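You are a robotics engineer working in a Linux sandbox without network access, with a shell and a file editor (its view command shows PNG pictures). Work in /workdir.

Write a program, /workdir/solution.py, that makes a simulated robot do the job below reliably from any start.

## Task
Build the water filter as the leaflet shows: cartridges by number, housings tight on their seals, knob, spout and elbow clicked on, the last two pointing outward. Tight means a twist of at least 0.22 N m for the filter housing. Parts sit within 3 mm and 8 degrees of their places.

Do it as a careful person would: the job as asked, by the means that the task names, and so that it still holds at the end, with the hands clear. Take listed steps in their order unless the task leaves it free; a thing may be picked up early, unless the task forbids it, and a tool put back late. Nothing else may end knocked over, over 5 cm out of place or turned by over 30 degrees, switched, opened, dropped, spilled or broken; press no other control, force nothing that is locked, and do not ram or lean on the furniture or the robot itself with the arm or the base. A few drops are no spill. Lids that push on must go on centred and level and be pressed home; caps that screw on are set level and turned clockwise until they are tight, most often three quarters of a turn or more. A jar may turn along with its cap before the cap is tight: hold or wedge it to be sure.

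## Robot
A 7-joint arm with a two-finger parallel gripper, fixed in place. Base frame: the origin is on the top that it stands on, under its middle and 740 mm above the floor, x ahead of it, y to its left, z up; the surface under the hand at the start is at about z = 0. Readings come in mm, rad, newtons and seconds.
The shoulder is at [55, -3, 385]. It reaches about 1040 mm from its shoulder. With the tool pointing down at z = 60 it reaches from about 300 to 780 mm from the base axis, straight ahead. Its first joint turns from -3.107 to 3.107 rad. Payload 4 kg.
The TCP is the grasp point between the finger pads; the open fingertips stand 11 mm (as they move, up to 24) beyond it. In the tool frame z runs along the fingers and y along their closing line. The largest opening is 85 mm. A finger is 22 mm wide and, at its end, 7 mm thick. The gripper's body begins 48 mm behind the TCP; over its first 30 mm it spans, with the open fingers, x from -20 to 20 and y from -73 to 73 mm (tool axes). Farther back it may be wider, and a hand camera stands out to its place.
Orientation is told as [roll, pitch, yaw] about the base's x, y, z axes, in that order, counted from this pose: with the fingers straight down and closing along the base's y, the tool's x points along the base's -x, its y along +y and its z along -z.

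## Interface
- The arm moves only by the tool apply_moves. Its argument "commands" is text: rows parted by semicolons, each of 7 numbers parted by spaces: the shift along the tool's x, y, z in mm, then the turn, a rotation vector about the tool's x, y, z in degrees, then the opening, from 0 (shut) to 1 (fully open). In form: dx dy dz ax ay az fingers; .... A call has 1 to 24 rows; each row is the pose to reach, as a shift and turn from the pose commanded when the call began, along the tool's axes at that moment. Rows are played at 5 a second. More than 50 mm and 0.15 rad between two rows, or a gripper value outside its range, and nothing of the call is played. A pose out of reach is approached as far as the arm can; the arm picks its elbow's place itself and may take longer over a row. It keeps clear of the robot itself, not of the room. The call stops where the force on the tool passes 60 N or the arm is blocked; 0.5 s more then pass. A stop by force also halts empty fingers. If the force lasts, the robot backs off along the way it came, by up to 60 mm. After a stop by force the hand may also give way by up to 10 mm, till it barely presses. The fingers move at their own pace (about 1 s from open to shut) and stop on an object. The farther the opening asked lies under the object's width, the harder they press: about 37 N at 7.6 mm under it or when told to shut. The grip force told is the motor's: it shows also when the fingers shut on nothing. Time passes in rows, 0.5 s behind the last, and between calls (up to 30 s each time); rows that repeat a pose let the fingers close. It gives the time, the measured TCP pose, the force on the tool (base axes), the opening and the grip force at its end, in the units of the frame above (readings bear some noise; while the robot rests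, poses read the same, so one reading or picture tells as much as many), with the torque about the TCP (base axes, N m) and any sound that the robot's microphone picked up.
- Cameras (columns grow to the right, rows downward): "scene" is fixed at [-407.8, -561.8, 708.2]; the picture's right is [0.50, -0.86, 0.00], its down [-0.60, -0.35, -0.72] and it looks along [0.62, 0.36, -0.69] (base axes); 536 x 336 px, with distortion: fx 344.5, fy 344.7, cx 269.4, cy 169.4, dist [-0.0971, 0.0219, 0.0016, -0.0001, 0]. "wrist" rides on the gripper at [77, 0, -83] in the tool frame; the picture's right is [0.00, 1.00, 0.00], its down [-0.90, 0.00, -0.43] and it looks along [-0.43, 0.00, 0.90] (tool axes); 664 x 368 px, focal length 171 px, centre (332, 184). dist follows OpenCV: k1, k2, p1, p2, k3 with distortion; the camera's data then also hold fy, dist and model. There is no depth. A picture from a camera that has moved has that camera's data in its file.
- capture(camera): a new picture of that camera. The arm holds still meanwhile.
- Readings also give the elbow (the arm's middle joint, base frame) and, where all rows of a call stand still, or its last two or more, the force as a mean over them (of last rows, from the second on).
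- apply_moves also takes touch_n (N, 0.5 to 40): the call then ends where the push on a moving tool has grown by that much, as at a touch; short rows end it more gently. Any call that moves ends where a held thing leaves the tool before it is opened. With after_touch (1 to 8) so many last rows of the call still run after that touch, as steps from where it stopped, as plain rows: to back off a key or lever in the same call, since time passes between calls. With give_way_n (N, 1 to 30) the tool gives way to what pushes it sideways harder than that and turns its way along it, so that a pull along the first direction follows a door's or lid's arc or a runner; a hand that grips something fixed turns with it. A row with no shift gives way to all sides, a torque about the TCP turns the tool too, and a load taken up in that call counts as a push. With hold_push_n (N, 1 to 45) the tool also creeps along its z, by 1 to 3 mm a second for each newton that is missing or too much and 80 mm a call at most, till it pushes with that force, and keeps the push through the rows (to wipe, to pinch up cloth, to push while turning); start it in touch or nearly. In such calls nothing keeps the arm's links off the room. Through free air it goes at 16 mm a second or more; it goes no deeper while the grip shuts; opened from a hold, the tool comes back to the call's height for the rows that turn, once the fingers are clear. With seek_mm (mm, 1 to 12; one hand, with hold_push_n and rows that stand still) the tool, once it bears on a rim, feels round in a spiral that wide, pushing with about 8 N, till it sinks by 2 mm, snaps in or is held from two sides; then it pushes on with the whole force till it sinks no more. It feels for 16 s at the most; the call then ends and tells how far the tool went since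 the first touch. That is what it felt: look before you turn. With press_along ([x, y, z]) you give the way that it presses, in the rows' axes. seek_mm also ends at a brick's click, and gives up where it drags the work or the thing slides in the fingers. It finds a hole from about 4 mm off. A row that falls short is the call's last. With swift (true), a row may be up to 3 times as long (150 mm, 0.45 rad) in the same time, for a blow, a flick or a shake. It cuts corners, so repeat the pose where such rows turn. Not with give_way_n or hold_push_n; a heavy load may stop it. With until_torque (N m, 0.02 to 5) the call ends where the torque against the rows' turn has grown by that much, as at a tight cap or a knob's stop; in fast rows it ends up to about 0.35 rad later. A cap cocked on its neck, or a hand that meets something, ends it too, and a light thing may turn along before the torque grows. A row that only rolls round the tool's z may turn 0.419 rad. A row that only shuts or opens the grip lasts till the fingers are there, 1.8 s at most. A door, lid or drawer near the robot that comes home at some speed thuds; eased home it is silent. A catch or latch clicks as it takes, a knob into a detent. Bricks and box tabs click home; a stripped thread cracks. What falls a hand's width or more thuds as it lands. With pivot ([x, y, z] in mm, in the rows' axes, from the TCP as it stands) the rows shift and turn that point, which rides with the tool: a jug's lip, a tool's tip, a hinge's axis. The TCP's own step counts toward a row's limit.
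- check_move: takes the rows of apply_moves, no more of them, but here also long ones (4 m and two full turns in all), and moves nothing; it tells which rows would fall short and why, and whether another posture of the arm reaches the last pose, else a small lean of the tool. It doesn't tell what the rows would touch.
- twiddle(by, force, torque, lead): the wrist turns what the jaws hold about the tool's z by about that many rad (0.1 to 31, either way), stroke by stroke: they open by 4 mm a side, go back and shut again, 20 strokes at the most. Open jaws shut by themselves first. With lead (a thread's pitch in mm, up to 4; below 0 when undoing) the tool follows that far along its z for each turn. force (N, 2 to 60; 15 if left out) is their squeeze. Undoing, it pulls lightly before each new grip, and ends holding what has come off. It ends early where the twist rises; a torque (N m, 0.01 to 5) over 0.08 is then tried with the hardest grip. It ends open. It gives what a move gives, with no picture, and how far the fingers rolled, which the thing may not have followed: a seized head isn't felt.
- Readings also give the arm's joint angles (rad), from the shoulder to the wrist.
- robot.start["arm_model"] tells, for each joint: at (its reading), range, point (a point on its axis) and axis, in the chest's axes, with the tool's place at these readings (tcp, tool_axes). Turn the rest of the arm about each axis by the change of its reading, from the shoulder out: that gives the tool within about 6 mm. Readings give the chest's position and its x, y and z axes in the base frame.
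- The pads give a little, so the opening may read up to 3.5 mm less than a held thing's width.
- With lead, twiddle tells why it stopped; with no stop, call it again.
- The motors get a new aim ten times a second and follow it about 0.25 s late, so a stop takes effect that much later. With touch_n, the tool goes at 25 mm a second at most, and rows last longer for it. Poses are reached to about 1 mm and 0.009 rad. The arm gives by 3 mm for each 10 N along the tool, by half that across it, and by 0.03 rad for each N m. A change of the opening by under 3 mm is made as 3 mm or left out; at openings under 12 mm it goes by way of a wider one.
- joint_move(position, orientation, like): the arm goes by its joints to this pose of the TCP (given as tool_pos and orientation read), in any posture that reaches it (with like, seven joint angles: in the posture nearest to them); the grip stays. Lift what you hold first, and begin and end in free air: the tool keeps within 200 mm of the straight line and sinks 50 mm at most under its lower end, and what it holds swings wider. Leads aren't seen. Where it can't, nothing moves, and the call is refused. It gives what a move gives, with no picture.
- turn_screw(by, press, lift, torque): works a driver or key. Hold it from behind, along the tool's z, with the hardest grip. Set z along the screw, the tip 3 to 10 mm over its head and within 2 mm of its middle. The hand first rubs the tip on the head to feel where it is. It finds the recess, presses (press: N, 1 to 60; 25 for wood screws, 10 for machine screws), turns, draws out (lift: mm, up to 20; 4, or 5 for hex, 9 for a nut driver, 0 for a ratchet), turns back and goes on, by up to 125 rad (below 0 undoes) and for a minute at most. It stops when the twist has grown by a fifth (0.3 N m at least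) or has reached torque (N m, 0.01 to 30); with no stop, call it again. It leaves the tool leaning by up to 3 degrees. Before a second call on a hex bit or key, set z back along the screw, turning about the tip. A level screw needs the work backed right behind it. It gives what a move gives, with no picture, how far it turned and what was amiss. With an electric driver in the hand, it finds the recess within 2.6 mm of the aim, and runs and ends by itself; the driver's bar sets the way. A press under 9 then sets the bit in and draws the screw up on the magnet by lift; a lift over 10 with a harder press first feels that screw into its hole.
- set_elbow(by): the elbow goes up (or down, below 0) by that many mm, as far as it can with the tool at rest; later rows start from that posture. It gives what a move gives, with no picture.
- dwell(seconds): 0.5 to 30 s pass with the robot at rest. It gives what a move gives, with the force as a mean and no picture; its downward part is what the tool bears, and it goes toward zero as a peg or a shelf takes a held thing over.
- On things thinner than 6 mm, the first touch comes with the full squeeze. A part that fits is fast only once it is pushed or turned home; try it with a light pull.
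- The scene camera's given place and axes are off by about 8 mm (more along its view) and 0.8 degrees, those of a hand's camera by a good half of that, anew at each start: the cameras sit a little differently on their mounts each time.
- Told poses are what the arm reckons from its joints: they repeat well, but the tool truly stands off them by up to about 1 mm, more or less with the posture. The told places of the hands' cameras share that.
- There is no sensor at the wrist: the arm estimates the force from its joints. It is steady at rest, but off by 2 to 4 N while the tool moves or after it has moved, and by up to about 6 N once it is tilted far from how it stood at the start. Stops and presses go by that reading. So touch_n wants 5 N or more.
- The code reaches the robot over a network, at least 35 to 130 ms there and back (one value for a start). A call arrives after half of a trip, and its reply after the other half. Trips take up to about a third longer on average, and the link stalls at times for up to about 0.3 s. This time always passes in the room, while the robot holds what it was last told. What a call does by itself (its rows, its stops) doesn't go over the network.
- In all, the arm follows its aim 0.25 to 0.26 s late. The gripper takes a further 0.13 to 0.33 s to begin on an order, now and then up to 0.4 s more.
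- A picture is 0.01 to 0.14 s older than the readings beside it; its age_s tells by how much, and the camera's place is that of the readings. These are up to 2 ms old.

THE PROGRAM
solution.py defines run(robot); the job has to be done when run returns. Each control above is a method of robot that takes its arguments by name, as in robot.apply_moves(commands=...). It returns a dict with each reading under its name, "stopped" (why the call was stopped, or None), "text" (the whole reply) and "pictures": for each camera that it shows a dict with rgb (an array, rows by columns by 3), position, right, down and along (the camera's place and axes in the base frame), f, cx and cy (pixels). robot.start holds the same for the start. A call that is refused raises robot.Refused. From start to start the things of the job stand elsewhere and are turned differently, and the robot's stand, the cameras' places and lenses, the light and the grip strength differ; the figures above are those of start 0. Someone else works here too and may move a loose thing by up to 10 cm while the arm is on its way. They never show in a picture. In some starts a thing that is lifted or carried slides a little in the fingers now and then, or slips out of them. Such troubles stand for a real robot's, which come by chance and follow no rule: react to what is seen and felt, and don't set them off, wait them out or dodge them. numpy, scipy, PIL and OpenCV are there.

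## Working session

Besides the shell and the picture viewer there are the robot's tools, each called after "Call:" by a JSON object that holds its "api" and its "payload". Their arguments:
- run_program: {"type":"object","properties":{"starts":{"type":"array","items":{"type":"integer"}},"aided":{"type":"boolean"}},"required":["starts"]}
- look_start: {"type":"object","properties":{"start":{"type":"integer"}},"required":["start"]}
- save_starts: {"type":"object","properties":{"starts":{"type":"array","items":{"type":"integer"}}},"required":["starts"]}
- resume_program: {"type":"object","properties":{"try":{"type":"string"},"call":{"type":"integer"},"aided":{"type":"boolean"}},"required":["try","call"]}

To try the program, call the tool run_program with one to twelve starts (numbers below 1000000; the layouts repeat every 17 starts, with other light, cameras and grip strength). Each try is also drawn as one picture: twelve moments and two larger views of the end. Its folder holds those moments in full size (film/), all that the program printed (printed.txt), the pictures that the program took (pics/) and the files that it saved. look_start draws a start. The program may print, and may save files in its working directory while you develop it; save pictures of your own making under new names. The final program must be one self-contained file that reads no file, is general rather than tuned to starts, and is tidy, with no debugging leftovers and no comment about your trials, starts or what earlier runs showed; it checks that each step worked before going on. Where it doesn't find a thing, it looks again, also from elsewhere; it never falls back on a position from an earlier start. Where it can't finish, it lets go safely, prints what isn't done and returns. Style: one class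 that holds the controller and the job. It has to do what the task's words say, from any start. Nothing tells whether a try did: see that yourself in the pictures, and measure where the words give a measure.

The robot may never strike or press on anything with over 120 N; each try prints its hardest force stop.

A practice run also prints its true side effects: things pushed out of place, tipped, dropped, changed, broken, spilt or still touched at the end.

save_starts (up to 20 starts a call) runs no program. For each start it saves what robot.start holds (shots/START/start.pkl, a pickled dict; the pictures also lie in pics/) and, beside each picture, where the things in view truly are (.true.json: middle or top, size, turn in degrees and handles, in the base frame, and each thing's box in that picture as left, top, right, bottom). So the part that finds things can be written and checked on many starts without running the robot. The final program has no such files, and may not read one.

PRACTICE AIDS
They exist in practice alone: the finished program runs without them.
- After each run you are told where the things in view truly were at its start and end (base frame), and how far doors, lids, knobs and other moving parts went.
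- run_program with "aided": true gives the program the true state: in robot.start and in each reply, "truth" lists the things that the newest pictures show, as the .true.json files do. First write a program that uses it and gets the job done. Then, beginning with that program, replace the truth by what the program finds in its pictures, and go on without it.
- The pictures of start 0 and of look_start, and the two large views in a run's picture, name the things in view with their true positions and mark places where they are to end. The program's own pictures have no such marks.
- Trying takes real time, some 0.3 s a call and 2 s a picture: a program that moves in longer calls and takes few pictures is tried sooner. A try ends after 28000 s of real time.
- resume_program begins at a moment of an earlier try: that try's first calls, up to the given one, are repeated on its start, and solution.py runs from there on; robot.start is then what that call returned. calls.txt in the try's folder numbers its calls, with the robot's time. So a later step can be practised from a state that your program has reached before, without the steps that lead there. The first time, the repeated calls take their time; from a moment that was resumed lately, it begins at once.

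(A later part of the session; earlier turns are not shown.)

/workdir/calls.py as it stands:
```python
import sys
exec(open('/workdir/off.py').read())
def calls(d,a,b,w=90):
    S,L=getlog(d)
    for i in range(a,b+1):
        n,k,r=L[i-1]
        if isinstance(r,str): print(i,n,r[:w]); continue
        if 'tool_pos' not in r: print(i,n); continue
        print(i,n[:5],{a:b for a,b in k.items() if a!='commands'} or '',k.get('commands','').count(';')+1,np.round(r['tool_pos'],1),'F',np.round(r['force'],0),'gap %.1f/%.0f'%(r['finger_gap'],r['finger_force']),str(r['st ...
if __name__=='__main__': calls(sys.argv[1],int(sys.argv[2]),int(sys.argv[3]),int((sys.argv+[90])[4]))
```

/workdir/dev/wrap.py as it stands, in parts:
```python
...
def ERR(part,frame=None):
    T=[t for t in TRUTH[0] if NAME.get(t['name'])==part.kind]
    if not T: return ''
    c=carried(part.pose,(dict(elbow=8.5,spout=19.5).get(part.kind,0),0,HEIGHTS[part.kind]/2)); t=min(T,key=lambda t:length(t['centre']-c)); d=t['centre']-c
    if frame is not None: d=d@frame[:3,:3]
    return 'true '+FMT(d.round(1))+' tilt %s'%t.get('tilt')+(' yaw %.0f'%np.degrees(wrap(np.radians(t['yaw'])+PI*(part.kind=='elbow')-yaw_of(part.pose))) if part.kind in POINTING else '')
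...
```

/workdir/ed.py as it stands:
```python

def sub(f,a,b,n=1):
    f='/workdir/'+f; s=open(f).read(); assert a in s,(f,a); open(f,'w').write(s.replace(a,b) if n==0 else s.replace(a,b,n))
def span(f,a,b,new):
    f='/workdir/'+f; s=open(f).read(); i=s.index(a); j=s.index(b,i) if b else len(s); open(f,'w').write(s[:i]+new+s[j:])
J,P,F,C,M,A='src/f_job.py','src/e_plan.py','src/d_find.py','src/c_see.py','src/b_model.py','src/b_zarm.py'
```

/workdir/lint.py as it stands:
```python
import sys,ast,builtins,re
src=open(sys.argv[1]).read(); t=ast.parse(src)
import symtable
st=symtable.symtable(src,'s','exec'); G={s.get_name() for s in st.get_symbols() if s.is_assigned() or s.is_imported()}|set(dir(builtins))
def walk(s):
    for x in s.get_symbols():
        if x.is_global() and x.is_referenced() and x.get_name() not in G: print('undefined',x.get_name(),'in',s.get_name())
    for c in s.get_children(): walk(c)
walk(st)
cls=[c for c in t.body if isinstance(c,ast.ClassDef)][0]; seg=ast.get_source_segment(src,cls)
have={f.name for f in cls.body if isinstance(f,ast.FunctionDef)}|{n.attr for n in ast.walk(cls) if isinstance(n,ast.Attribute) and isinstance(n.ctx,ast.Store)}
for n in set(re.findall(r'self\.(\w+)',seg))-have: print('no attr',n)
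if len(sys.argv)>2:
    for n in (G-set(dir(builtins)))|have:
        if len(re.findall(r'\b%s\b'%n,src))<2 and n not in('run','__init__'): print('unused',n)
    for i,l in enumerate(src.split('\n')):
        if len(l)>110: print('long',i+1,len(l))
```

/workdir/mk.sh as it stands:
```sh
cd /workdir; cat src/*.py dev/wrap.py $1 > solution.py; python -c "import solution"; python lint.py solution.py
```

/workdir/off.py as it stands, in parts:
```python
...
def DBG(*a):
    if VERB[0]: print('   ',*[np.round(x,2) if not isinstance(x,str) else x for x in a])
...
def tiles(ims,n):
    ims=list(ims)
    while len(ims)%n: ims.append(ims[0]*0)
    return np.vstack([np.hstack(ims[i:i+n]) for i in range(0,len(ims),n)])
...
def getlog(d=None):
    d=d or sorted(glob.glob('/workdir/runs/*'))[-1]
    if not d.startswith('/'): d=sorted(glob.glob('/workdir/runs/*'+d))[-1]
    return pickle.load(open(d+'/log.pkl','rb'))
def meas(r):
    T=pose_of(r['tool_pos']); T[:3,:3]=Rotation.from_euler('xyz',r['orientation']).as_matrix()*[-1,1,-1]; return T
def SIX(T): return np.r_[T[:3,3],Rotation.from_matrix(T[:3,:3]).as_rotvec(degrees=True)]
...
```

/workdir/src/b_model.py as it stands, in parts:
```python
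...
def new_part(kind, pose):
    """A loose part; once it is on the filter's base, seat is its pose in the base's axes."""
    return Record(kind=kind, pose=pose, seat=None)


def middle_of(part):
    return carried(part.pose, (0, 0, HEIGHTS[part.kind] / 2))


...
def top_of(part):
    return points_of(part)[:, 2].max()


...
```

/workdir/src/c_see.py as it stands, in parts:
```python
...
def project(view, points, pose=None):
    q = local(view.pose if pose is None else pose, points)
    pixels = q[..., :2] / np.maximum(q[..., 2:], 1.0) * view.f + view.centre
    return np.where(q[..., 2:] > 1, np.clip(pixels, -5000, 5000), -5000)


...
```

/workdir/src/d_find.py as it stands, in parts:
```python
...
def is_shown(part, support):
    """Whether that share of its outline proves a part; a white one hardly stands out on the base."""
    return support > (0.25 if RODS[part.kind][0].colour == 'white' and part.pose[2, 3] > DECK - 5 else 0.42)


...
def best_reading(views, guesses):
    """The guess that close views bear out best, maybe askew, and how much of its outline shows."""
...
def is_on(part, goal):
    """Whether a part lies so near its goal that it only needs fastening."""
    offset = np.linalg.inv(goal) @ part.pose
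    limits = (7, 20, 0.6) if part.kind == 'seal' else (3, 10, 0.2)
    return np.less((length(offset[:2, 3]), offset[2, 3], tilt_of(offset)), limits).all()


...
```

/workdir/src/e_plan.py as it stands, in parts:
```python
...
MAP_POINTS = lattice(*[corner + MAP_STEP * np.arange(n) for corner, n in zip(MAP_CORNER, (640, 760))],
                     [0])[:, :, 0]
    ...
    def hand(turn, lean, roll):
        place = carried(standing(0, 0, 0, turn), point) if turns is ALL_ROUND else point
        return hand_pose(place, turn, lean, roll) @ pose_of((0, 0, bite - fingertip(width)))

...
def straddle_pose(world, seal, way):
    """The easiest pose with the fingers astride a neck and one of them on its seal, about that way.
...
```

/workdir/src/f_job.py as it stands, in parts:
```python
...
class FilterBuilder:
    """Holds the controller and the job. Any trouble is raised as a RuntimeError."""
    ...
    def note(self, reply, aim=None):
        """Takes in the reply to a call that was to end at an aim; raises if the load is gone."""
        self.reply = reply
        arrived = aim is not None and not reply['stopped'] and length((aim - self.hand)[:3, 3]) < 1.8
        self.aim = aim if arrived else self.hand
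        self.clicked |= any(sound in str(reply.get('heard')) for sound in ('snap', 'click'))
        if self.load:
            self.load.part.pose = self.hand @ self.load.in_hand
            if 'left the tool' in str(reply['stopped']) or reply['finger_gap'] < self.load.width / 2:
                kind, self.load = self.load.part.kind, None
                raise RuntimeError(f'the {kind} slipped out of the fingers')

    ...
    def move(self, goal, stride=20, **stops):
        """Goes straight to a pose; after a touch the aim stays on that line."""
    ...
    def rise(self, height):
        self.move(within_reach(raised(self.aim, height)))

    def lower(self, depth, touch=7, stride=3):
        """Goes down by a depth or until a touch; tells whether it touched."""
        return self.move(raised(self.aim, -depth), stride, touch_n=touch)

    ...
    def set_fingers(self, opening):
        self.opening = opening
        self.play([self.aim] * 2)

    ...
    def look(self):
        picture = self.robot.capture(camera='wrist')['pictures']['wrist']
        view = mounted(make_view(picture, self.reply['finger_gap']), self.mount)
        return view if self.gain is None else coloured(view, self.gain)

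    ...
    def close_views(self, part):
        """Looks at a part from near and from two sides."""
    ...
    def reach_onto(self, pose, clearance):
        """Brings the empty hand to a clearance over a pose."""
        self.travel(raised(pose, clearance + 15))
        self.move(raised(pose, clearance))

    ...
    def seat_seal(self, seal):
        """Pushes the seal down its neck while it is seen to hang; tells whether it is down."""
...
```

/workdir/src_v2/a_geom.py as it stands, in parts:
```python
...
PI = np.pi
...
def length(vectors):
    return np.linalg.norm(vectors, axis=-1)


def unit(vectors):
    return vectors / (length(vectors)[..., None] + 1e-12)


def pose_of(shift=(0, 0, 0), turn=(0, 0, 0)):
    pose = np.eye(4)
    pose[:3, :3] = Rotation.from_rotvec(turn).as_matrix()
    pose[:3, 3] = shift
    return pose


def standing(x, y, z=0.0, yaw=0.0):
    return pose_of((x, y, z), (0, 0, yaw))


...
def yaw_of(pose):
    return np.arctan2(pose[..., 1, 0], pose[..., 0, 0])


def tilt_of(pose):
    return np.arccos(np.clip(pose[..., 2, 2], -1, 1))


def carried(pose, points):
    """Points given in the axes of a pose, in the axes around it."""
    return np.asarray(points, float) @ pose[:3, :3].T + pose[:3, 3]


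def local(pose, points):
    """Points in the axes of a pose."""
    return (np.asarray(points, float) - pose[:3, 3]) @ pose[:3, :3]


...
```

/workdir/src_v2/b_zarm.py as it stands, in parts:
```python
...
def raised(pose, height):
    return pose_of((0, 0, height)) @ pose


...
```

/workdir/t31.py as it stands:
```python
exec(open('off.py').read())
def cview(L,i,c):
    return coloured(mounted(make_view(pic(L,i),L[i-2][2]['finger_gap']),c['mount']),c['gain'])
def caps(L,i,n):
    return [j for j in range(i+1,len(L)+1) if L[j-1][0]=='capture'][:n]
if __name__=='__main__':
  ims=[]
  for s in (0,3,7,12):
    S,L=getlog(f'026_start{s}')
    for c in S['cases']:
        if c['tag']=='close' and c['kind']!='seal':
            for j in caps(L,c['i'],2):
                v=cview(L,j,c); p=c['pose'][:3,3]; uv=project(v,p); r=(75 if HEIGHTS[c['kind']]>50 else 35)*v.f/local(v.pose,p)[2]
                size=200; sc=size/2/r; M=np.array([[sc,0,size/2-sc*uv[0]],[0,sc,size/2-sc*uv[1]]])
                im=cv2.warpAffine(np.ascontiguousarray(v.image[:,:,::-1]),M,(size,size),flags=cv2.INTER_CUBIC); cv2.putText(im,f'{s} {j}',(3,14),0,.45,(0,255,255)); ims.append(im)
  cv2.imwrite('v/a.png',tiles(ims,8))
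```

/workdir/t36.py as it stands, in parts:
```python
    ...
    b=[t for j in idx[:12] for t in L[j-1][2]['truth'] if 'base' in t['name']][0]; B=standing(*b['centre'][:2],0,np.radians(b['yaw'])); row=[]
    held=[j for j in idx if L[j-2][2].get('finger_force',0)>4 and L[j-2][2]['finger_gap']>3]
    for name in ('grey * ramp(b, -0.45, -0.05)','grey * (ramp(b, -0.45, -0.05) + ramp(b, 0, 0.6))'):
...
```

View /workdir/v/a.png

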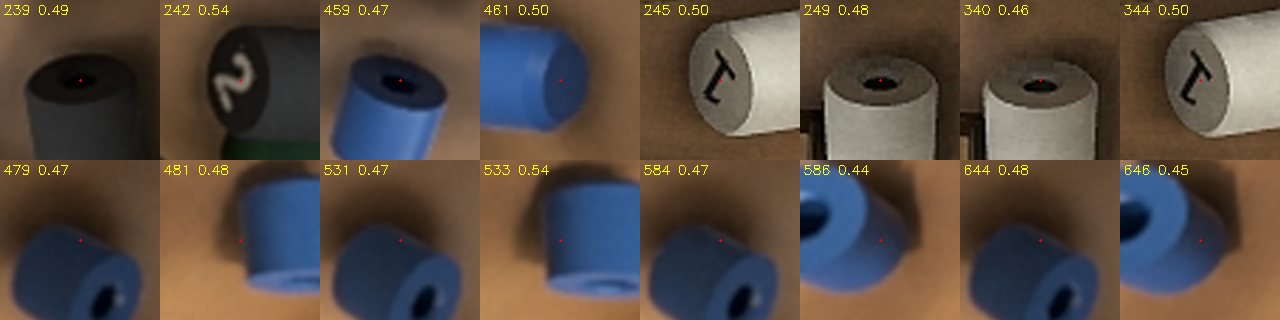

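```bash
cd /workdir && awk '$1>=60 && $1<=150' runs/027_start9/o.txt | grep -v "close\|locate\|sure\|base" | cut -c1-120 | head -40; python calls.py 027_start9 88 106 20; cat > t39.py <<'E'
exec(open('t31.py').read().split("if __name__")[0])
ims=[]
for d,a,b in (('027_start9',85,112),('027_start13',170,210)):
    S,L=getlog(d)
    for c in [c for c in S['cases'] if c['tag']=='examine' and a<c['i']<b][:2]:
        for j in [j for j in range(1,c['i']+1) if L[j-1][0]=='capture'][-2:]:
            v=cview(L,j,c); p=carried(c['pose'],(0,0,12)); uv=project(v,p); r=42*v.f/local(v.pose,p)[2]
            size=300; sc=size/2/r; M=np.array([[sc,0,size/2-sc*uv[0]],[0,sc,size/2-sc*uv[1]]])
            im=cv2.warpAffine(np.ascontiguousarray(v.image[:,:,::-1]),M,(size,size),flags=cv2.INTER_CUBIC); cv2.putText(im,'%d'%j,(3,14),0,.45,(0,255,255)); ims.append(im)
cv2.imwrite('v/a.png',tiles(ims,4))
E
python t39.py
```

```text
 65 load seal true [0.5 0.4 0.4] tilt 1
 73 reading seal 0.91 0.88 [-0.1 -0.3 0.6 1.6 -2.2 0]
 73 seated 0 true [0 0.9 0.5] tilt 0
 73 plan seal 0.01 [0 24.6 2] [-0 479.3 40.7 0.26 0 0] 1
 84 load seal true [-0.7 -0.2 1.5] tilt 6
 92 reading seal 0.56 0.94 [-0.2 -0.2 11.4 6.4 14.9 -0]
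 92 seated 18.8 true [-0.6 0.3 10.5] tilt 17
 96 straddle 0.7 -0.2 57.1
102 reading seal 0.58 0.97 [-1.3 0.4 11.9 -9.5 -22.6 -0]
102 seated 22.8 true [2.4 1.3 11.5] tilt 24
106 straddle 0.7 -2.8 56.4
112 reading seal 0.6 1 [-2.8 2.3 13.3 -18.9 -20.5 -0]
112 seated 25.5 true [5.4 1.3 12.5] tilt 27
116 straddle 0.7 -3.4 56.4
122 reading seal 0.57 1 [-2.7 2.3 13.2 -19.1 -19 -0]
122 seated 25 true [5.4 1.3 12.5] tilt 27
126 straddle 0.7 -3.1 56.4
132 reading seal 0.54 1 [-2.8 2.2 13.2 -19.1 -19.1 -0]
132 seated 25 true [5.4 1.3 12.5] tilt 27
136 straddle 0.7 -3.5 56.4
142 reading seal 0.48 1 [-2.8 2.2 13.5 -19 -19.1 -0]
142 seated 25.3 true [5.4 1.3 12.5] tilt 27
146 straddle 0.7 -3.3 56.4
149 TROUBLE 0 [399.9 60.2 103.7] [607 41 19] tilt 0; [400 61 57] tilt 27; [444 130 45] tilt 0;
88 apply  5 [388.1  83.2 135.7] F [ 1. -1. -1.] gap 18.2/0  
89 apply  11 [388.9  45.3 124.8] F [ 2. -1.  0.] gap 85.1/0  
90 capture
91 apply  20 [385.1  70.5 124.5] F [ 1. -0.  0.] gap 85.1/0  
92 capture
93 apply  5 [388.5  56.1 109.5] F [ 1. -1. -2.] gap 56.4/0  
94 apply  3 [389.5  56.4  95.1] F [ 1. -0.  1.] gap 56.4/0  
95 apply  3 [390.2  57.2  88.7] F [0. 1. 0.] gap 56.4/0  
96 apply {'touch_n': 12} 11 [391.8  58.   66.9] F [1. 0. 7.] gap 57.1/2  
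97 apply  2 [391.7  57.8  67. ] F [ 1. -0.  1.] gap 68.3/0  
98 apply  4 [390.6  57.1 104.1] F [-0.  0.  0.] gap 68.3/0  
99 apply  5 [385.4  71.7 124.8] F [ 2. -2. -0.] gap 85.1/0  
100 capture
101 apply  20 [389.5  46.  124. ] F [ 1. -1. -0.] gap 85.1/0  
102 capture
103 apply  21 [399.4  63.  110. ] F [ 0. -1.  0.] gap 56.4/0  
104 apply  3 [399.6  62.4  94.8] F [ 1.  0. -0.] gap 56.4/0  
105 apply  3 [399.6  62.2  89. ] F [1. 0. 1.] gap 56.4/0  
106 apply {'touch_n': 12} 11 [398.8  62.3  64.3] F [ 1. -0.  1.] gap 56.4/0  
```

View /workdir/v/a.png

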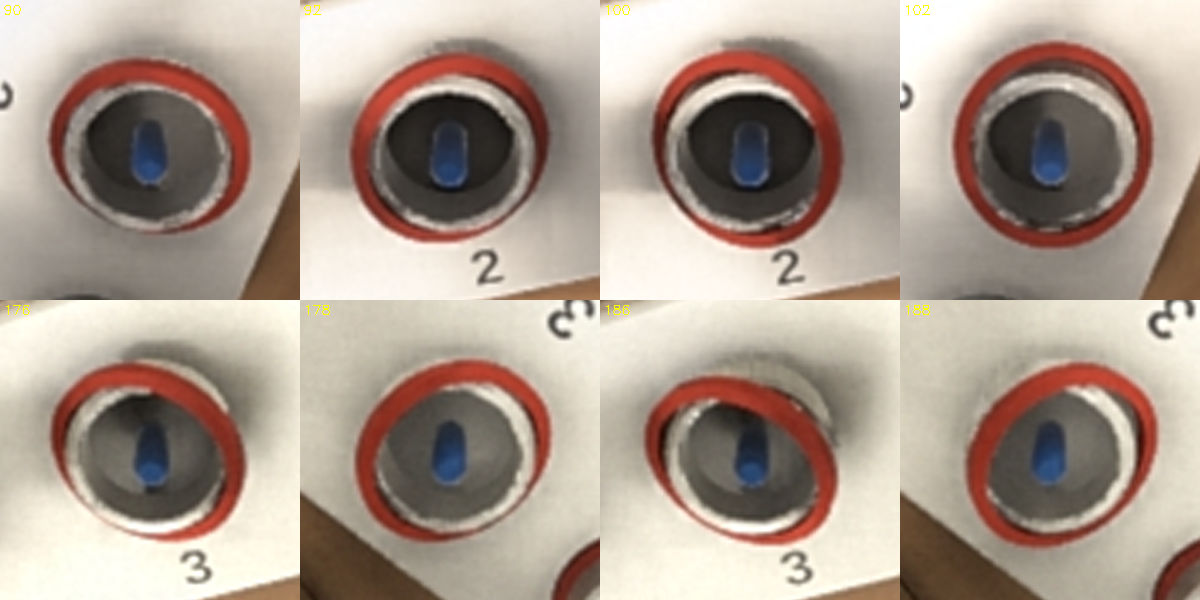

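```bash
cd /workdir && cat > t40.py <<'E'
exec(open('off.py').read())
# seal placements: hang direction and offset in axes x = from held wall toward the ring's middle
for d in sorted(glob.glob('/workdir/runs/02[457]_*')):
    try: S,L=getlog(d)
    except Exception: continue
    lines=open(d+'/o.txt').read().split('\n')
    for n,l in enumerate(lines):
        if 'load seal' in l:
            i=int(l.split()[0]); cs=[c for c in S['cases'] if c['tag']=='examine' and c['i']>i]
            if not cs: continue
            c=cs[0]; H=meas(L[i+1][2]); far=unit((c['pose'][:3,3]-H[:3,3])*[1,1,0]); F_=standing(0,0,0,np.arctan2(far[1],far[0]))
            ex=[x for x in lines[n:] if 'examine seal' in x or 'reading seal' in x][0]; six=np.array(ex[ex.index('[')+1:ex.index(']')].split(),float)
            R=c['pose']@pose_of(six[:3],np.radians(six[3:])); high=local(F_,-R[:3,2])
            e=np.array(l[l.index('[')+1:l.index(']')].split(),float); e=local(F_,carried(standing(0,0,0,yaw_of(H)),e))
            pushes=0
            for x in lines[n+1:]:
                if 'plan' in x: break
                pushes+='seated' in x
            print(d[-10:],i,'e',e,l.split()[-1],'gap %.1f/%2.0f'%(L[i][2]['finger_gap'],L[i][2]['finger_force']),'Fz %.0f'%L[i+1][2]['force'][2],'lean %.0f'%np.degrees(PI-tilt_of(H)),('HANG tilt %.0f high %.0f z %.0f n %d'%(np.degrees(tilt_of(R)),np.degrees(np.arctan2(high[1],high[0])),six[2],pushes-1)) if six[2]>4 else '')
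E
python t40.py
```

```text
24_start11 70 e [-0.49  0.81  0.9 ] 2 gap 6.0/38 Fz -0 lean 0 
24_start11 90 e [0.12 0.8  1.3 ] 4 gap 6.5/35 Fz 0 lean 0 
24_start11 109 e [-0.3   0.11  0.9 ] 2 gap 6.5/38 Fz 0 lean 0 HANG tilt 13 high 166 z 8 n 1
24_start13 72 e [ 0.4  -0.01  0.7 ] 1 gap 6.4/ 5 Fz 0 lean 0 
24_start13 91 e [ 0.07 -1.2   1.1 ] 2 gap 6.4/ 6 Fz 1 lean 0 
24_start13 111 e [-0.19  1.1   0.7 ] 1 gap 6.4/ 5 Fz 0 lean 0 
24_start15 80 e [-0.64 -1.59  1.1 ] 1 gap 6.5/32 Fz 1 lean 0 
24_start15 159 e [-0.73 -0.57  1.4 ] 1 gap 6.5/ 6 Fz -0 lean 0 
24_start15 179 e [ 5.12 -2.81 -9.5 ] 162 gap 4.1/ 4 Fz 4 lean 0 HANG tilt 28 high 92 z 14 n -1
024_start9 65 e [0.38 1.01 1.3 ] 4 gap 6.3/26 Fz -1 lean 0 
024_start9 84 e [0.19 0.31 2.9 ] 6 gap 6.3/26 Fz -1 lean 0 
024_start9 103 e [0.28 0.61 0.8 ] 0 gap 6.3/26 Fz 0 lean 0 
5_start104 69 e [ 0.1 -0.1  0.5] 2 gap 6.5/36 Fz 2 lean 0 
5_start104 89 e [ 0.15  2.31 -0.2 ] 0 gap 6.5/37 Fz 1 lean 0 HANG tilt 23 high -67 z 13 n 0
5_start104 146 e [0.3 0.4 0.6] 1 gap 6.0/36 Fz 5 lean 0 HANG tilt 20 high 6 z 15 n 1
5_start107 72 e [0.07 1.6  0.4 ] 1 gap 6.5/ 8 Fz 1 lean 0 HANG tilt 11 high -154 z 8 n 1
5_start107 101 e [ 0.04 -1.9  -0.3 ] 0 gap 6.5/30 Fz 2 lean 0 
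5_start107 120 e [-0.54 -1.08 -0.5 ] 1 gap 6.5/ 9 Fz 2 lean 0 
5_start108 69 e [-0.3  -0.01  0.7 ] 4 gap 6.5/35 Fz -0 lean 0 
5_start108 88 e [-0.3   0.09  1.1 ] 4 gap 6.5/34 Fz -1 lean 0 
5_start108 108 e [ 0.29 -0.6   0.3 ] 3 gap 6.0/35 Fz 0 lean 0 HANG tilt 13 high 175 z 9 n 1
5_start111 64 e [-0.56  1.98 -0.4 ] 1 gap 6.3/28 Fz 0 lean 0 HANG tilt 16 high -109 z 11 n 1
5_start111 96 e [-0.15  2.4   1.2 ] 3 gap 6.3/28 Fz 0 lean 0 
5_start111 115 e [-1.02  0.36  2.4 ] 8 gap 6.3/26 Fz 0 lean 0 HANG tilt 14 high -162 z 9 n 1
5_start112 67 e [ 0.01 -0.8   0.8 ] 2 gap 6.5/ 6 Fz -0 lean 0 
5_start112 86 e [0.18 0.61 2.  ] 5 gap 6.5/ 7 Fz -0 lean 0 
5_start112 105 e [-0.27  0.68  0.3 ] 2 gap 6.5/ 6 Fz -2 lean 0 HANG tilt 22 high -97 z 12 n 2
5_start115 69 e [-0.3 -0.   0.7] 1 gap 6.3/32 Fz 2 lean 0 HANG tilt 12 high -91 z 10 n 1
5_start115 98 e [ 0.08 -0.5   0.5 ] 3 gap 6.3/32 Fz 0 lean 0 HANG tilt 16 high 81 z 9 n 1
5_start115 127 e [0.2 0.2 0.3] 1 gap 6.3/33 Fz 0 lean 0 
5_start118 74 e [-0.61  0.18 -1.1 ] 5 gap 6.0/34 Fz 2 lean 0 
5_start118 94 e [-0.6   0.11  0.8 ] 2 gap 6.4/33 Fz 2 lean 0 
5_start118 114 e [-0.03 -0.8   0.  ] 0 gap 6.4/11 Fz 2 lean 0 HANG tilt 18 high 129 z 13 n 1
25_start15 83 e [-0.1 -0.3 -0.2] 0 gap 6.5/11 Fz 0 lean 0 
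25_start15 102 e [-0.2   0.01  0.7 ] 2 gap 6.5/ 8 Fz 1 lean 0 
25_start15 121 e [-0.02  0.9   0.9 ] 2 gap 6.0/32 Fz 1 lean 0 
027_start1 123 e [-0.09 -0.2   0.5 ] 1 gap 6.5/11 Fz 0 lean 0 
027_start1 142 e [ 0.11 -1.1   1.4 ] 2 gap 6.5/35 Fz -2 lean 0 
027_start1 161 e [ 0.34  1.61 -0.4 ] 0 gap 6.5/12 Fz -1 lean 0 
27_start13 132 e [-0.3 -0.6  1.5] 5 gap 6.4/ 9 Fz 1 lean 0 
27_start13 151 e [-0.2 -0.1  0.3] 1 gap 6.4/ 9 Fz 0 lean 0 
27_start13 170 e [-0.63 -1.45  0.3 ] 175 gap 6.4/ 8 Fz 0 lean 0 HANG tilt 23 high 81 z 13 n 29
27_start14 151 e [-0.4  0.2  0.2] 0 gap 5.9/10 Fz -1 lean 0 
27_start14 170 e [0.21 0.5  0.2 ] 1 gap 6.5/35 Fz -1 lean 0 HANG tilt 13 high -50 z 11 n 1
27_start14 199 e [0.29 1.3  0.4 ] 1 gap 6.5/12 Fz -2 lean 0 
027_start5 133 e [-0.22 -1.    1.6 ] 3 gap 6.5/32 Fz 0 lean 0 HANG tilt 16 high 78 z 9 n 1
027_start5 162 e [ 0.19 -1.1   0.2 ] 0 gap 6.5/32 Fz 1 lean 0 
027_start5 181 e [ 0.1 -0.5  0. ] 180 gap 6.5/31 Fz -0 lean 0 
027_start9 65 e [-0.41  0.49  0.4 ] 1 gap 6.3/27 Fz 1 lean 0 
027_start9 84 e [ 0.19 -0.7   1.5 ] 6 gap 6.3/26 Fz -1 lean 0 HANG tilt 16 high 106 z 11 n 29
```

```bash
cd /workdir && cat > mkstate.py <<'E'
exec(open('off.py').read())
out={}
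for a in sys.argv[1:]:
    d,i=a.split(':'); i=int(i); S,L=getlog(d); c=min([c for c in S['cases'] if c['tag']=='examine'],key=lambda c:abs(c['i']-i))
    r=[l[2] for l in L[:i] if 'tool_pos' in l[2]][-1]
    out[a]=dict(c,reply={k:v for k,v in r.items() if k not in('pictures','truth')})
open('dev/state.py','w').write('STATES=pickle.loads(%r)\n'%pickle.dumps(out)+'''
def restore(self):
    self.reply=self.robot.dwell(seconds=0.5); self.aim=self.hand
    c=min(STATES.values(),key=lambda c:length(np.subtract(c['reply']['tool_pos'],self.reply['tool_pos'])))
    self.mount,self.gain,w=c['mount'],c['gain'],self.world; w.base=c['base']; w.clutter=np.zeros(MAP_POINTS.shape[:2],np.float32)
    p=new_part(c['kind'],c['pose']); p.seat=np.linalg.inv(w.base)@p.pose; w.parts=[p]; globals()['is_lacking']=lambda w,k:False
    return p
_init=FilterBuilder.__init__
def __init__(self,robot):
    if 'tool_pos' not in robot.start: robot.start=robot.dwell(seconds=0.5)
    _init(self,robot)
FilterBuilder.__init__=__init__
''')
E
python mkstate.py 027_start9:92 027_start9:112 027_start13:178 027_start13:188
cat > dev/x5.py <<'E'
STRADDLE=48.0
def push_seal(self, seal, way):
    pose, way = straddle_pose(self.world, seal, way)
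    mid = pose_of(way * (STRADDLE / 2 - 22)) @ pose
    self.opening = 74
    self.reach_onto(mid, 28)
    self.lower(32)
    self.set_fingers(55.5); DBG('closed',self.hand[2,3]-mid[2,3],self.reply['finger_gap'],self.reply['force'],self.look() and ERR(seal))
    self.set_fingers(62)
    self.move(raised(pose,28)); DBG('up',self.look() and ERR(seal))
    self.set_fingers(STRADDLE)
    for room in (1.5, 0.7, 2.3, 3.1):
        self.move(pose_of(room * way) @ raised(pose, 22))
        self.lower(25, 12)
        excess = self.hand[2, 3] - pose[2, 3]
        DBG('straddle', room, excess, self.reply['finger_gap'],self.reply['force'],self.look() and ERR(seal))
        if excess < 9:
            break
        self.rise(22 - excess)
    self.set_fingers(STRADDLE + 16)
    self.rise(40)
FilterBuilder.push_seal=push_seal
def _build(self):
    DBG(self.seat_seal(restore(self)))
FilterBuilder.build=_build
E
./mk.sh "dev/state.py dev/x5.py"
```

```text
(no output)
```

Call:
{"api": "resume_program", "payload": {"try": "027_start9", "call": 112, "aided": true}}

```text
start 9: the program ran to its end; ended at 380 s after 109 calls; force stops 0; side effects: none; picture: runs/028_start9/film.png
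truly, at the start (base frame, mm): water filter base middle [389.0, 65.0, 34.0], turned -126.0 degrees; housing seal middle [607.0, 40.0, 19.0], turned -134.0 degrees; sediment cartridge middle [704.0, 121.0, 50.0], turned -148.0 degrees; housing seal middle [545.0, -25.0, 19.0], turned -134.0 degrees; carbon cartridge middle [572.0, 249.0, 50.0], turned 33.0 degrees; housing seal middle [483.0, -90.0, 19.0], turned -134.0 degrees; mineral cartridge middle [766.0, 201.0, 50.0], turned 72.0 degrees; filter housing middle [204.0, -100.0, 58.0], turned -151.0 degrees; filter housing middle [281.0, -153.0, 58.0], turned -137.0 degrees; filter housing middle [311.0, -294.0, 58.0], turned -7.0 degrees; gooseneck spout middle [186.0, -212.0, 65.0], turned -112.0 degrees; inlet elbow middle [487.0, 313.0, 18.0], turned -111.0 degrees; flow knob middle [606.0, 177.0, 13.0], turned 83.0 degrees; leaflet middle [639.0, -155.0, 133.0], turned -133.0 degrees
truly, at the end (base frame, mm): water filter base middle [389.0, 65.0, 34.0], turned -126.0 degrees; housing seal middle [607.0, 41.0, 19.0], turned -134.0 degrees; sediment cartridge middle [704.0, 121.0, 50.0], turned -148.0 degrees; housing seal middle [397.0, 61.0, 56.0], turned -131.0 degrees; carbon cartridge middle [572.0, 249.0, 50.0], turned 33.0 degrees; housing seal middle [444.0, 130.0, 45.0], turned -114.0 degrees; mineral cartridge middle [766.0, 201.0, 50.0], turned 72.0 degrees; filter housing middle [204.0, -100.0, 58.0], turned -151.0 degrees; filter housing middle [281.0, -153.0, 58.0], turned -137.0 degrees; filter housing middle [311.0, -294.0, 58.0], turned -7.0 degrees; gooseneck spout middle [186.0, -212.0, 65.0], turned -112.0 degrees; inlet elbow middle [487.0, 313.0, 18.0], turned -111.0 degrees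; flow knob middle [606.0, 177.0, 13.0], turned 83.0 degrees; seal rest middle [545.0, -24.0, 8.0], turned -134.0 degrees; leaflet middle [639.0, -155.0, 133.0], turned -133.0 degrees
```

```bash
cd /workdir && d=$(ls -d runs/* | tail -1); echo $d; cut -c1-130 $d/o.txt | grep -v "close \|reading"
```

```text
runs/028_start9
  5 seated 25.2 true [5.4 1.3 12.5] tilt 27
 10 closed -2.93 56.1 [3.9 0 1.8] true [3.4 1.3 11.5] tilt 25
 13 up true [3.4 0.3 11.5] tilt 25
 17 straddle 1.5 -0.03 49.2 [-0.1 -0.7 7.8] true [2.4 1.3 11.5] tilt 24
 23 seated 23.2 true [3.4 1.3 11.5] tilt 24
 28 closed -3.73 56.4 [3.6 -0.3 1.4] true [2.4 1.3 11.5] tilt 24
 31 up true [2.4 1.3 11.5] tilt 24
 35 straddle 1.5 0.07 48.5 [0.3 -0.8 3.1] true [3.4 1.3 11.5] tilt 24
 41 seated 23.4 true [3.4 1.3 11.5] tilt 24
 46 closed -3.73 56.1 [3.1 -0.7 0.9] true [2.4 1.3 11.5] tilt 24
 49 up true [2.4 1.3 11.5] tilt 24
 53 straddle 1.5 -0.13 49.2 [1.1 -1.7 8.8] true [2.4 1.3 11.5] tilt 24
 59 seated 23.4 true [2.4 1.3 11.5] tilt 24
 64 closed -3.73 56.4 [3.5 -0.2 2] true [2.4 1.3 11.5] tilt 24
 67 up true [2.4 1.3 11.5] tilt 24
 71 straddle 1.5 -1.33 50.5 [3.4 0.3 4.1] true [3.4 1.3 11.5] tilt 25
 77 seated 24.1 true [3.4 1.3 11.5] tilt 25
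 82 closed -3.53 56.1 [2.1 -0.1 2.8] true [2.4 1.3 11.5] tilt 24
 85 up true [2.4 1.3 11.5] tilt 24
 89 straddle 1.5 -0.43 49.2 [-1.5 -0.3 6.9] true [2.4 1.3 11.5] tilt 24
 95 seated 23.3 true [3.4 1.3 11.5] tilt 24
100 closed -3.73 56.4 [2.3 0.8 1.2] true [2.4 1.3 11.5] tilt 24
103 up true [2.4 1.3 11.5] tilt 24
107 straddle 1.5 -2.13 51.2 [3.3 -0.1 5] true [3.4 1.3 11.5] tilt 25
109 0
END calls 109 cpu 6 time 380.1
```

```bash
cd /workdir && cat > dev/x5.py <<'E'
STRADDLE=48.0
def seat_seal(self, seal):
    for _ in range(3):
        found, support = best_reading(self.close_views(seal), [seal])
        DBG('seated', top_of(found) - top_of(seal), ERR(seal))
        if not is_shown(found, support) or not is_on(found, seal.pose):
            break
        if top_of(found) < top_of(seal) + 3:
            return True
        self.push_seal(seal, found)
    return False
def push_seal(self, seal, found):
    pose, way = straddle_pose(self.world, seal, unit(found.pose[:3, 2] * (-1, -1, 0)))
    cord = (middle_of(found) - middle_of(seal)) @ way + 25 * found.pose[2, 2]
    self.opening = STRADDLE
    rooms = np.arange(cord - 3 - 22, 3.6, 1.0)
    self.reach_onto(pose_of(rooms[0] * way) @ pose, 28)
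    for room in rooms:
        self.move(pose_of(room * way) @ raised(pose, self.aim[2, 3] - pose[2, 3]))
        self.lower(self.hand[2, 3] - pose[2, 3] + 3, 7)
        excess = self.hand[2, 3] - pose[2, 3]
        DBG('straddle', room, excess, self.reply['finger_gap'],self.reply['force'],self.look() and ERR(seal))
        if excess < 9:
            break
    self.set_fingers(STRADDLE + 16)
    self.rise(40)
FilterBuilder.push_seal=push_seal; FilterBuilder.seat_seal=seat_seal
def _build(self):
    DBG(self.seat_seal(restore(self)))
FilterBuilder.build=_build
E
./mk.sh "dev/state.py dev/x5.py"; cat > last.sh <<'E'
cd /workdir; for d in $(ls -d runs/* | tail -${1:-1}); do echo $d; cut -c1-130 $d/o.txt | grep -v "close \|reading"; done
E
chmod +x last.sh
```

```text
(no output)
```

Call:
{"api": "resume_program", "payload": {"try": "027_start9", "call": 112, "aided": true}}

```text
start 9: the program ran to its end; ended at 316 s after 106 calls; force stops 0; side effects: none; picture: runs/029_start9/film.png
truly, at the start (base frame, mm): water filter base middle [389.0, 65.0, 34.0], turned -126.0 degrees; housing seal middle [607.0, 40.0, 19.0], turned -134.0 degrees; sediment cartridge middle [704.0, 121.0, 50.0], turned -148.0 degrees; housing seal middle [545.0, -25.0, 19.0], turned -134.0 degrees; carbon cartridge middle [572.0, 249.0, 50.0], turned 33.0 degrees; housing seal middle [483.0, -90.0, 19.0], turned -134.0 degrees; mineral cartridge middle [766.0, 201.0, 50.0], turned 72.0 degrees; filter housing middle [204.0, -100.0, 58.0], turned -151.0 degrees; filter housing middle [281.0, -153.0, 58.0], turned -137.0 degrees; filter housing middle [311.0, -294.0, 58.0], turned -7.0 degrees; gooseneck spout middle [186.0, -212.0, 65.0], turned -112.0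 degrees; inlet elbow middle [487.0, 313.0, 18.0], turned -111.0 degrees; flow knob middle [606.0, 177.0, 13.0], turned 83.0 degrees; leaflet middle [639.0, -155.0, 133.0], turned -133.0 degrees
truly, at the end (base frame, mm): water filter base middle [389.0, 65.0, 34.0], turned -126.0 degrees; housing seal middle [607.0, 41.0, 19.0], turned -134.0 degrees; sediment cartridge middle [704.0, 121.0, 50.0], turned -148.0 degrees; housing seal middle [398.0, 61.0, 56.0], turned -137.0 degrees; carbon cartridge middle [572.0, 249.0, 50.0], turned 33.0 degrees; housing seal middle [444.0, 130.0, 45.0], turned -114.0 degrees; mineral cartridge middle [766.0, 201.0, 50.0], turned 72.0 degrees; filter housing middle [204.0, -100.0, 58.0], turned -151.0 degrees; filter housing middle [281.0, -153.0, 58.0], turned -137.0 degrees; filter housing middle [311.0, -294.0, 58.0], turned -7.0 degrees; gooseneck spout middle [186.0, -212.0, 65.0], turned -112.0 degrees; inlet elbow middle [487.0, 313.0, 18.0], turned -111.0 degrees; flow knob middle [606.0, 177.0, 13.0], turned 83.0 degrees; seal rest middle [545.0, -24.0, 8.0], turned -134.0 degrees; leaflet middle [639.0, -155.0, 133.0], turned -133.0 degrees
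```

Call:
{"api": "resume_program", "payload": {"try": "027_start9", "call": 92, "aided": true}}

```text
start 9: the program ran to its end; ended at 190 s after 19 calls; force stops 0; side effects: none; picture: runs/030_start9/film.png
truly, at the start (base frame, mm): water filter base middle [389.0, 65.0, 34.0], turned -126.0 degrees; housing seal middle [607.0, 40.0, 19.0], turned -134.0 degrees; sediment cartridge middle [704.0, 121.0, 50.0], turned -148.0 degrees; housing seal middle [545.0, -25.0, 19.0], turned -134.0 degrees; carbon cartridge middle [572.0, 249.0, 50.0], turned 33.0 degrees; housing seal middle [483.0, -90.0, 19.0], turned -134.0 degrees; mineral cartridge middle [766.0, 201.0, 50.0], turned 72.0 degrees; filter housing middle [204.0, -100.0, 58.0], turned -151.0 degrees; filter housing middle [281.0, -153.0, 58.0], turned -137.0 degrees; filter housing middle [311.0, -294.0, 58.0], turned -7.0 degrees; gooseneck spout middle [186.0, -212.0, 65.0], turned -112.0 degrees; inlet elbow middle [487.0, 313.0, 18.0], turned -111.0 degrees; flow knob middle [606.0, 177.0, 13.0], turned 83.0 degrees; leaflet middle [639.0, -155.0, 133.0], turned -133.0 degrees
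truly, at the end (base frame, mm): water filter base middle [389.0, 65.0, 34.0], turned -126.0 degrees; housing seal middle [607.0, 41.0, 19.0], turned -134.0 degrees; sediment cartridge middle [704.0, 121.0, 50.0], turned -148.0 degrees; housing seal middle [395.0, 61.0, 45.0], turned -137.0 degrees; carbon cartridge middle [572.0, 249.0, 50.0], turned 33.0 degrees; housing seal middle [444.0, 130.0, 45.0], turned -114.0 degrees; mineral cartridge middle [766.0, 201.0, 50.0], turned 72.0 degrees; filter housing middle [204.0, -100.0, 58.0], turned -151.0 degrees; filter housing middle [281.0, -153.0, 58.0], turned -137.0 degrees; filter housing middle [311.0, -294.0, 58.0], turned -7.0 degrees; gooseneck spout middle [186.0, -212.0, 65.0], turned -112.0 degrees; inlet elbow middle [487.0, 313.0, 18.0], turned -111.0 degrees; flow knob middle [606.0, 177.0, 13.0], turned 83.0 degrees; seal rest middle [545.0, -24.0, 8.0], turned -134.0 degrees; leaflet middle [639.0, -155.0, 133.0], turned -133.0 degrees
```

```bash
cd /workdir && ./last.sh 2
```

```text
runs/029_start9
  5 seated 25.8 true [5.4 1.3 12.5] tilt 27
 10 straddle -7.46 17.7 48.5 [1.7 -0.5 2.1] true [5.4 1.3 18.5] tilt 0
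 13 straddle -6.46 17.7 48.5 [2.1 -0.1 -0.1] true [5.4 1.3 18.5] tilt 0
 16 straddle -5.46 17.7 48.5 [1.8 -0.5 1.8] true [5.4 0.3 18.5] tilt 0
 19 straddle -4.46 17.6 48.5 [1.3 -0.8 2] true [5.4 0.3 18.5] tilt 0
 22 straddle -3.46 17.6 48.5 [1.5 -1.4 0.3] true [6.4 0.3 18.5] tilt 0
 25 straddle -2.46 17.4 48.5 [0.5 0.1 1.2] true [5.4 1.3 18.5] tilt 0
 28 straddle -1.46 17.7 48.5 [1.2 -0.5 0.7] true [5.4 1.3 18.5] tilt 0
 31 straddle -0.46 10.4 48.5 [0.6 -0.7 -0.1] true [5.4 1.3 12.5] tilt 27
 34 straddle 0.54 0.87 48.5 [0.3 -1 1.2] true [5.4 1.3 12.5] tilt 27
 40 seated 25.5 true [5.4 1.3 12.5] tilt 27
 45 straddle -7.7 17.7 48.5 [1.7 -0.8 1.8] true [5.4 1.3 18.5] tilt 0
 48 straddle -6.7 17.6 48.5 [1.1 -0.2 1.5] true [5.4 1.3 18.5] tilt 0
 51 straddle -5.7 17.5 48.5 [2.1 -0.6 1.4] true [5.4 1.3 18.5] tilt 0
 54 straddle -4.7 17.6 48.5 [1.5 -0.8 1] true [5.4 1.3 18.5] tilt 0
 57 straddle -3.7 17.6 48.5 [0.3 0.3 1.7] true [5.4 1.3 18.5] tilt 0
 60 straddle -2.7 17.6 48.5 [1 -0.4 0] true [5.4 0.3 18.5] tilt 0
 63 straddle -1.7 17.6 48.5 [1.3 -0.3 -0.5] true [5.4 0.3 17.5] tilt 0
 66 straddle -0.7 17.3 48.5 [0.6 -0.8 -0.4] true [5.4 0.3 17.5] tilt 0
 69 straddle 0.3 0.57 48.5 [1.4 -1.1 1.6] true [4.4 1.3 12.5] tilt 27
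 75 seated 26 true [4.4 1.3 12.5] tilt 27
 80 straddle -7.09 17.5 48.5 [0.4 0.1 1.7] true [4.4 1.3 18.5] tilt 0
 83 straddle -6.09 17.7 48.5 [0.8 0 1.6] true [4.4 1.3 18.5] tilt 0
 86 straddle -5.09 17.6 48.5 [0.8 0.3 0.8] true [4.4 1.3 18.5] tilt 0
 89 straddle -4.09 17.7 48.5 [0.9 -0.4 -0.3] true [4.4 1.3 18.5] tilt 0
 92 straddle -3.09 17.7 48.5 [1 -0.4 0.2] true [4.4 1.3 18.5] tilt 0
 95 straddle -2.09 17.6 48.5 [0.3 -1 1.2] true [4.4 1.3 17.5] tilt 0
 98 straddle -1.09 17.5 48.5 [1.3 -0.5 1.2] true [4.4 1.3 17.5] tilt 0
101 straddle -0.09 17.6 48.5 [2.1 0 1.7] true [4.4 1.3 17.5] tilt 0
104 straddle 0.91 -0.33 49.5 [0.4 0 6.1] true [3.4 1.3 11.5] tilt 25
106 0
END calls 106 cpu 4 time 315.8
runs/030_start9
  5 seated 19.3 true [-0.6 0.3 10.5] tilt 17
 10 straddle -1.55 17.2 48.5 [0.1 -0.5 0.1] true [-0.6 0.3 10.5] tilt 16
 13 straddle -0.55 8.97 48.8 [3.6 1.7 -1.1] true [0.4 1.3 -0.5] tilt 0
 19 seated 0 true [0.4 1.3 0.5] tilt 0
 19 1
END calls 19 cpu 2 time 189.9
```

```bash
cd /workdir && python - <<'E'
exec(open('ed.py').read())
span('dev/x5.py','def push_seal','FilterBuilder.push_seal','''def push_seal(self, seal, found):
    pose, way = straddle_pose(self.world, seal, unit(found.pose[:3, 2] * (-1, -1, 0)))
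    mid = pose_of(way * (STRADDLE / 2 - 22)) @ pose
    self.opening = 72
    self.reach_onto(mid, 28)
    self.lower(31)
    self.set_fingers(51); DBG('closed',self.hand[2,3]-mid[2,3],self.reply['finger_gap'],self.reply['force'],self.look() and ERR(seal))
    self.set_fingers(62)
    self.move(raised(pose,28)); DBG('up',self.look() and ERR(seal))
    self.set_fingers(STRADDLE)
    for room in (-3, -0.5, 0.5, 1.5, 2.5, 3.5):
        self.move(pose_of(room * way) @ raised(pose, self.aim[2, 3] - pose[2, 3]))
        self.lower(self.hand[2, 3] - pose[2, 3] + 3, 10)
        excess = self.hand[2, 3] - pose[2, 3]
        DBG('straddle', room, excess, self.reply['finger_gap'],self.reply['force'],self.look() and ERR(seal))
        if excess < 9:
            break
    self.set_fingers(STRADDLE + 16)
    self.rise(40)
''')
E
./mk.sh "dev/state.py dev/x5.py"
```

```text
(no output)
```

Call:
{"api": "resume_program", "payload": {"try": "027_start9", "call": 112, "aided": true}}

```text
start 9: the program ran to its end; ended at 240 s after 29 calls; force stops 0; side effects: none; picture: runs/031_start9/film.png
truly, at the start (base frame, mm): water filter base middle [389.0, 65.0, 34.0], turned -126.0 degrees; housing seal middle [607.0, 40.0, 19.0], turned -134.0 degrees; sediment cartridge middle [704.0, 121.0, 50.0], turned -148.0 degrees; housing seal middle [545.0, -25.0, 19.0], turned -134.0 degrees; carbon cartridge middle [572.0, 249.0, 50.0], turned 33.0 degrees; housing seal middle [483.0, -90.0, 19.0], turned -134.0 degrees; mineral cartridge middle [766.0, 201.0, 50.0], turned 72.0 degrees; filter housing middle [204.0, -100.0, 58.0], turned -151.0 degrees; filter housing middle [281.0, -153.0, 58.0], turned -137.0 degrees; filter housing middle [311.0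, -294.0, 58.0], turned -7.0 degrees; gooseneck spout middle [186.0, -212.0, 65.0], turned -112.0 degrees; inlet elbow middle [487.0, 313.0, 18.0], turned -111.0 degrees; flow knob middle [606.0, 177.0, 13.0], turned 83.0 degrees; leaflet middle [639.0, -155.0, 133.0], turned -133.0 degrees
truly, at the end (base frame, mm): water filter base middle [389.0, 65.0, 34.0], turned -126.0 degrees; housing seal middle [607.0, 41.0, 19.0], turned -134.0 degrees; sediment cartridge middle [704.0, 121.0, 50.0], turned -148.0 degrees; housing seal middle [396.0, 60.0, 45.0], turned -128.0 degrees; carbon cartridge middle [572.0, 249.0, 50.0], turned 33.0 degrees; housing seal middle [444.0, 130.0, 45.0], turned -114.0 degrees; mineral cartridge middle [766.0, 201.0, 50.0], turned 72.0 degrees; filter housing middle [204.0, -100.0, 58.0], turned -151.0 degrees; filter housing middle [281.0, -153.0, 58.0], turned -137.0 degrees; filter housing middle [311.0, -294.0, 58.0], turned -7.0 degrees; gooseneck spout middle [186.0, -212.0, 65.0], turned -112.0 degrees; inlet elbow middle [487.0, 313.0, 18.0], turned -111.0 degrees; flow knob middle [606.0, 177.0, 13.0], turned 83.0 degrees; seal rest middle [545.0, -24.0, 8.0], turned -134.0 degrees; leaflet middle [639.0, -155.0, 133.0], turned -133.0 degrees
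```

```bash
cd /workdir && ./last.sh 1
```

```text
runs/031_start9
  5 seated 25.7 true [5.4 1.3 12.5] tilt 27
 10 closed -1.93 52.1 [3.7 -0.8 2.3] true [3.4 1.3 11.5] tilt 24
 13 up true [2.4 1.3 11.5] tilt 24
 17 straddle -3 12.7 47.9 [1.6 1 2] true [0.4 -0.7 0.5] tilt 0
 20 straddle -0.5 10.2 47.9 [0.5 -0.1 -0.4] true [0.4 -0.7 0.5] tilt 0
 23 straddle 0.5 -0.43 48.5 [1.3 -1.6 6] true [0.4 -0.7 0.5] tilt 0
 29 seated 0 true [1.4 0.3 0.5] tilt 0
 29 1
END calls 29 cpu 2 time 240.1
```

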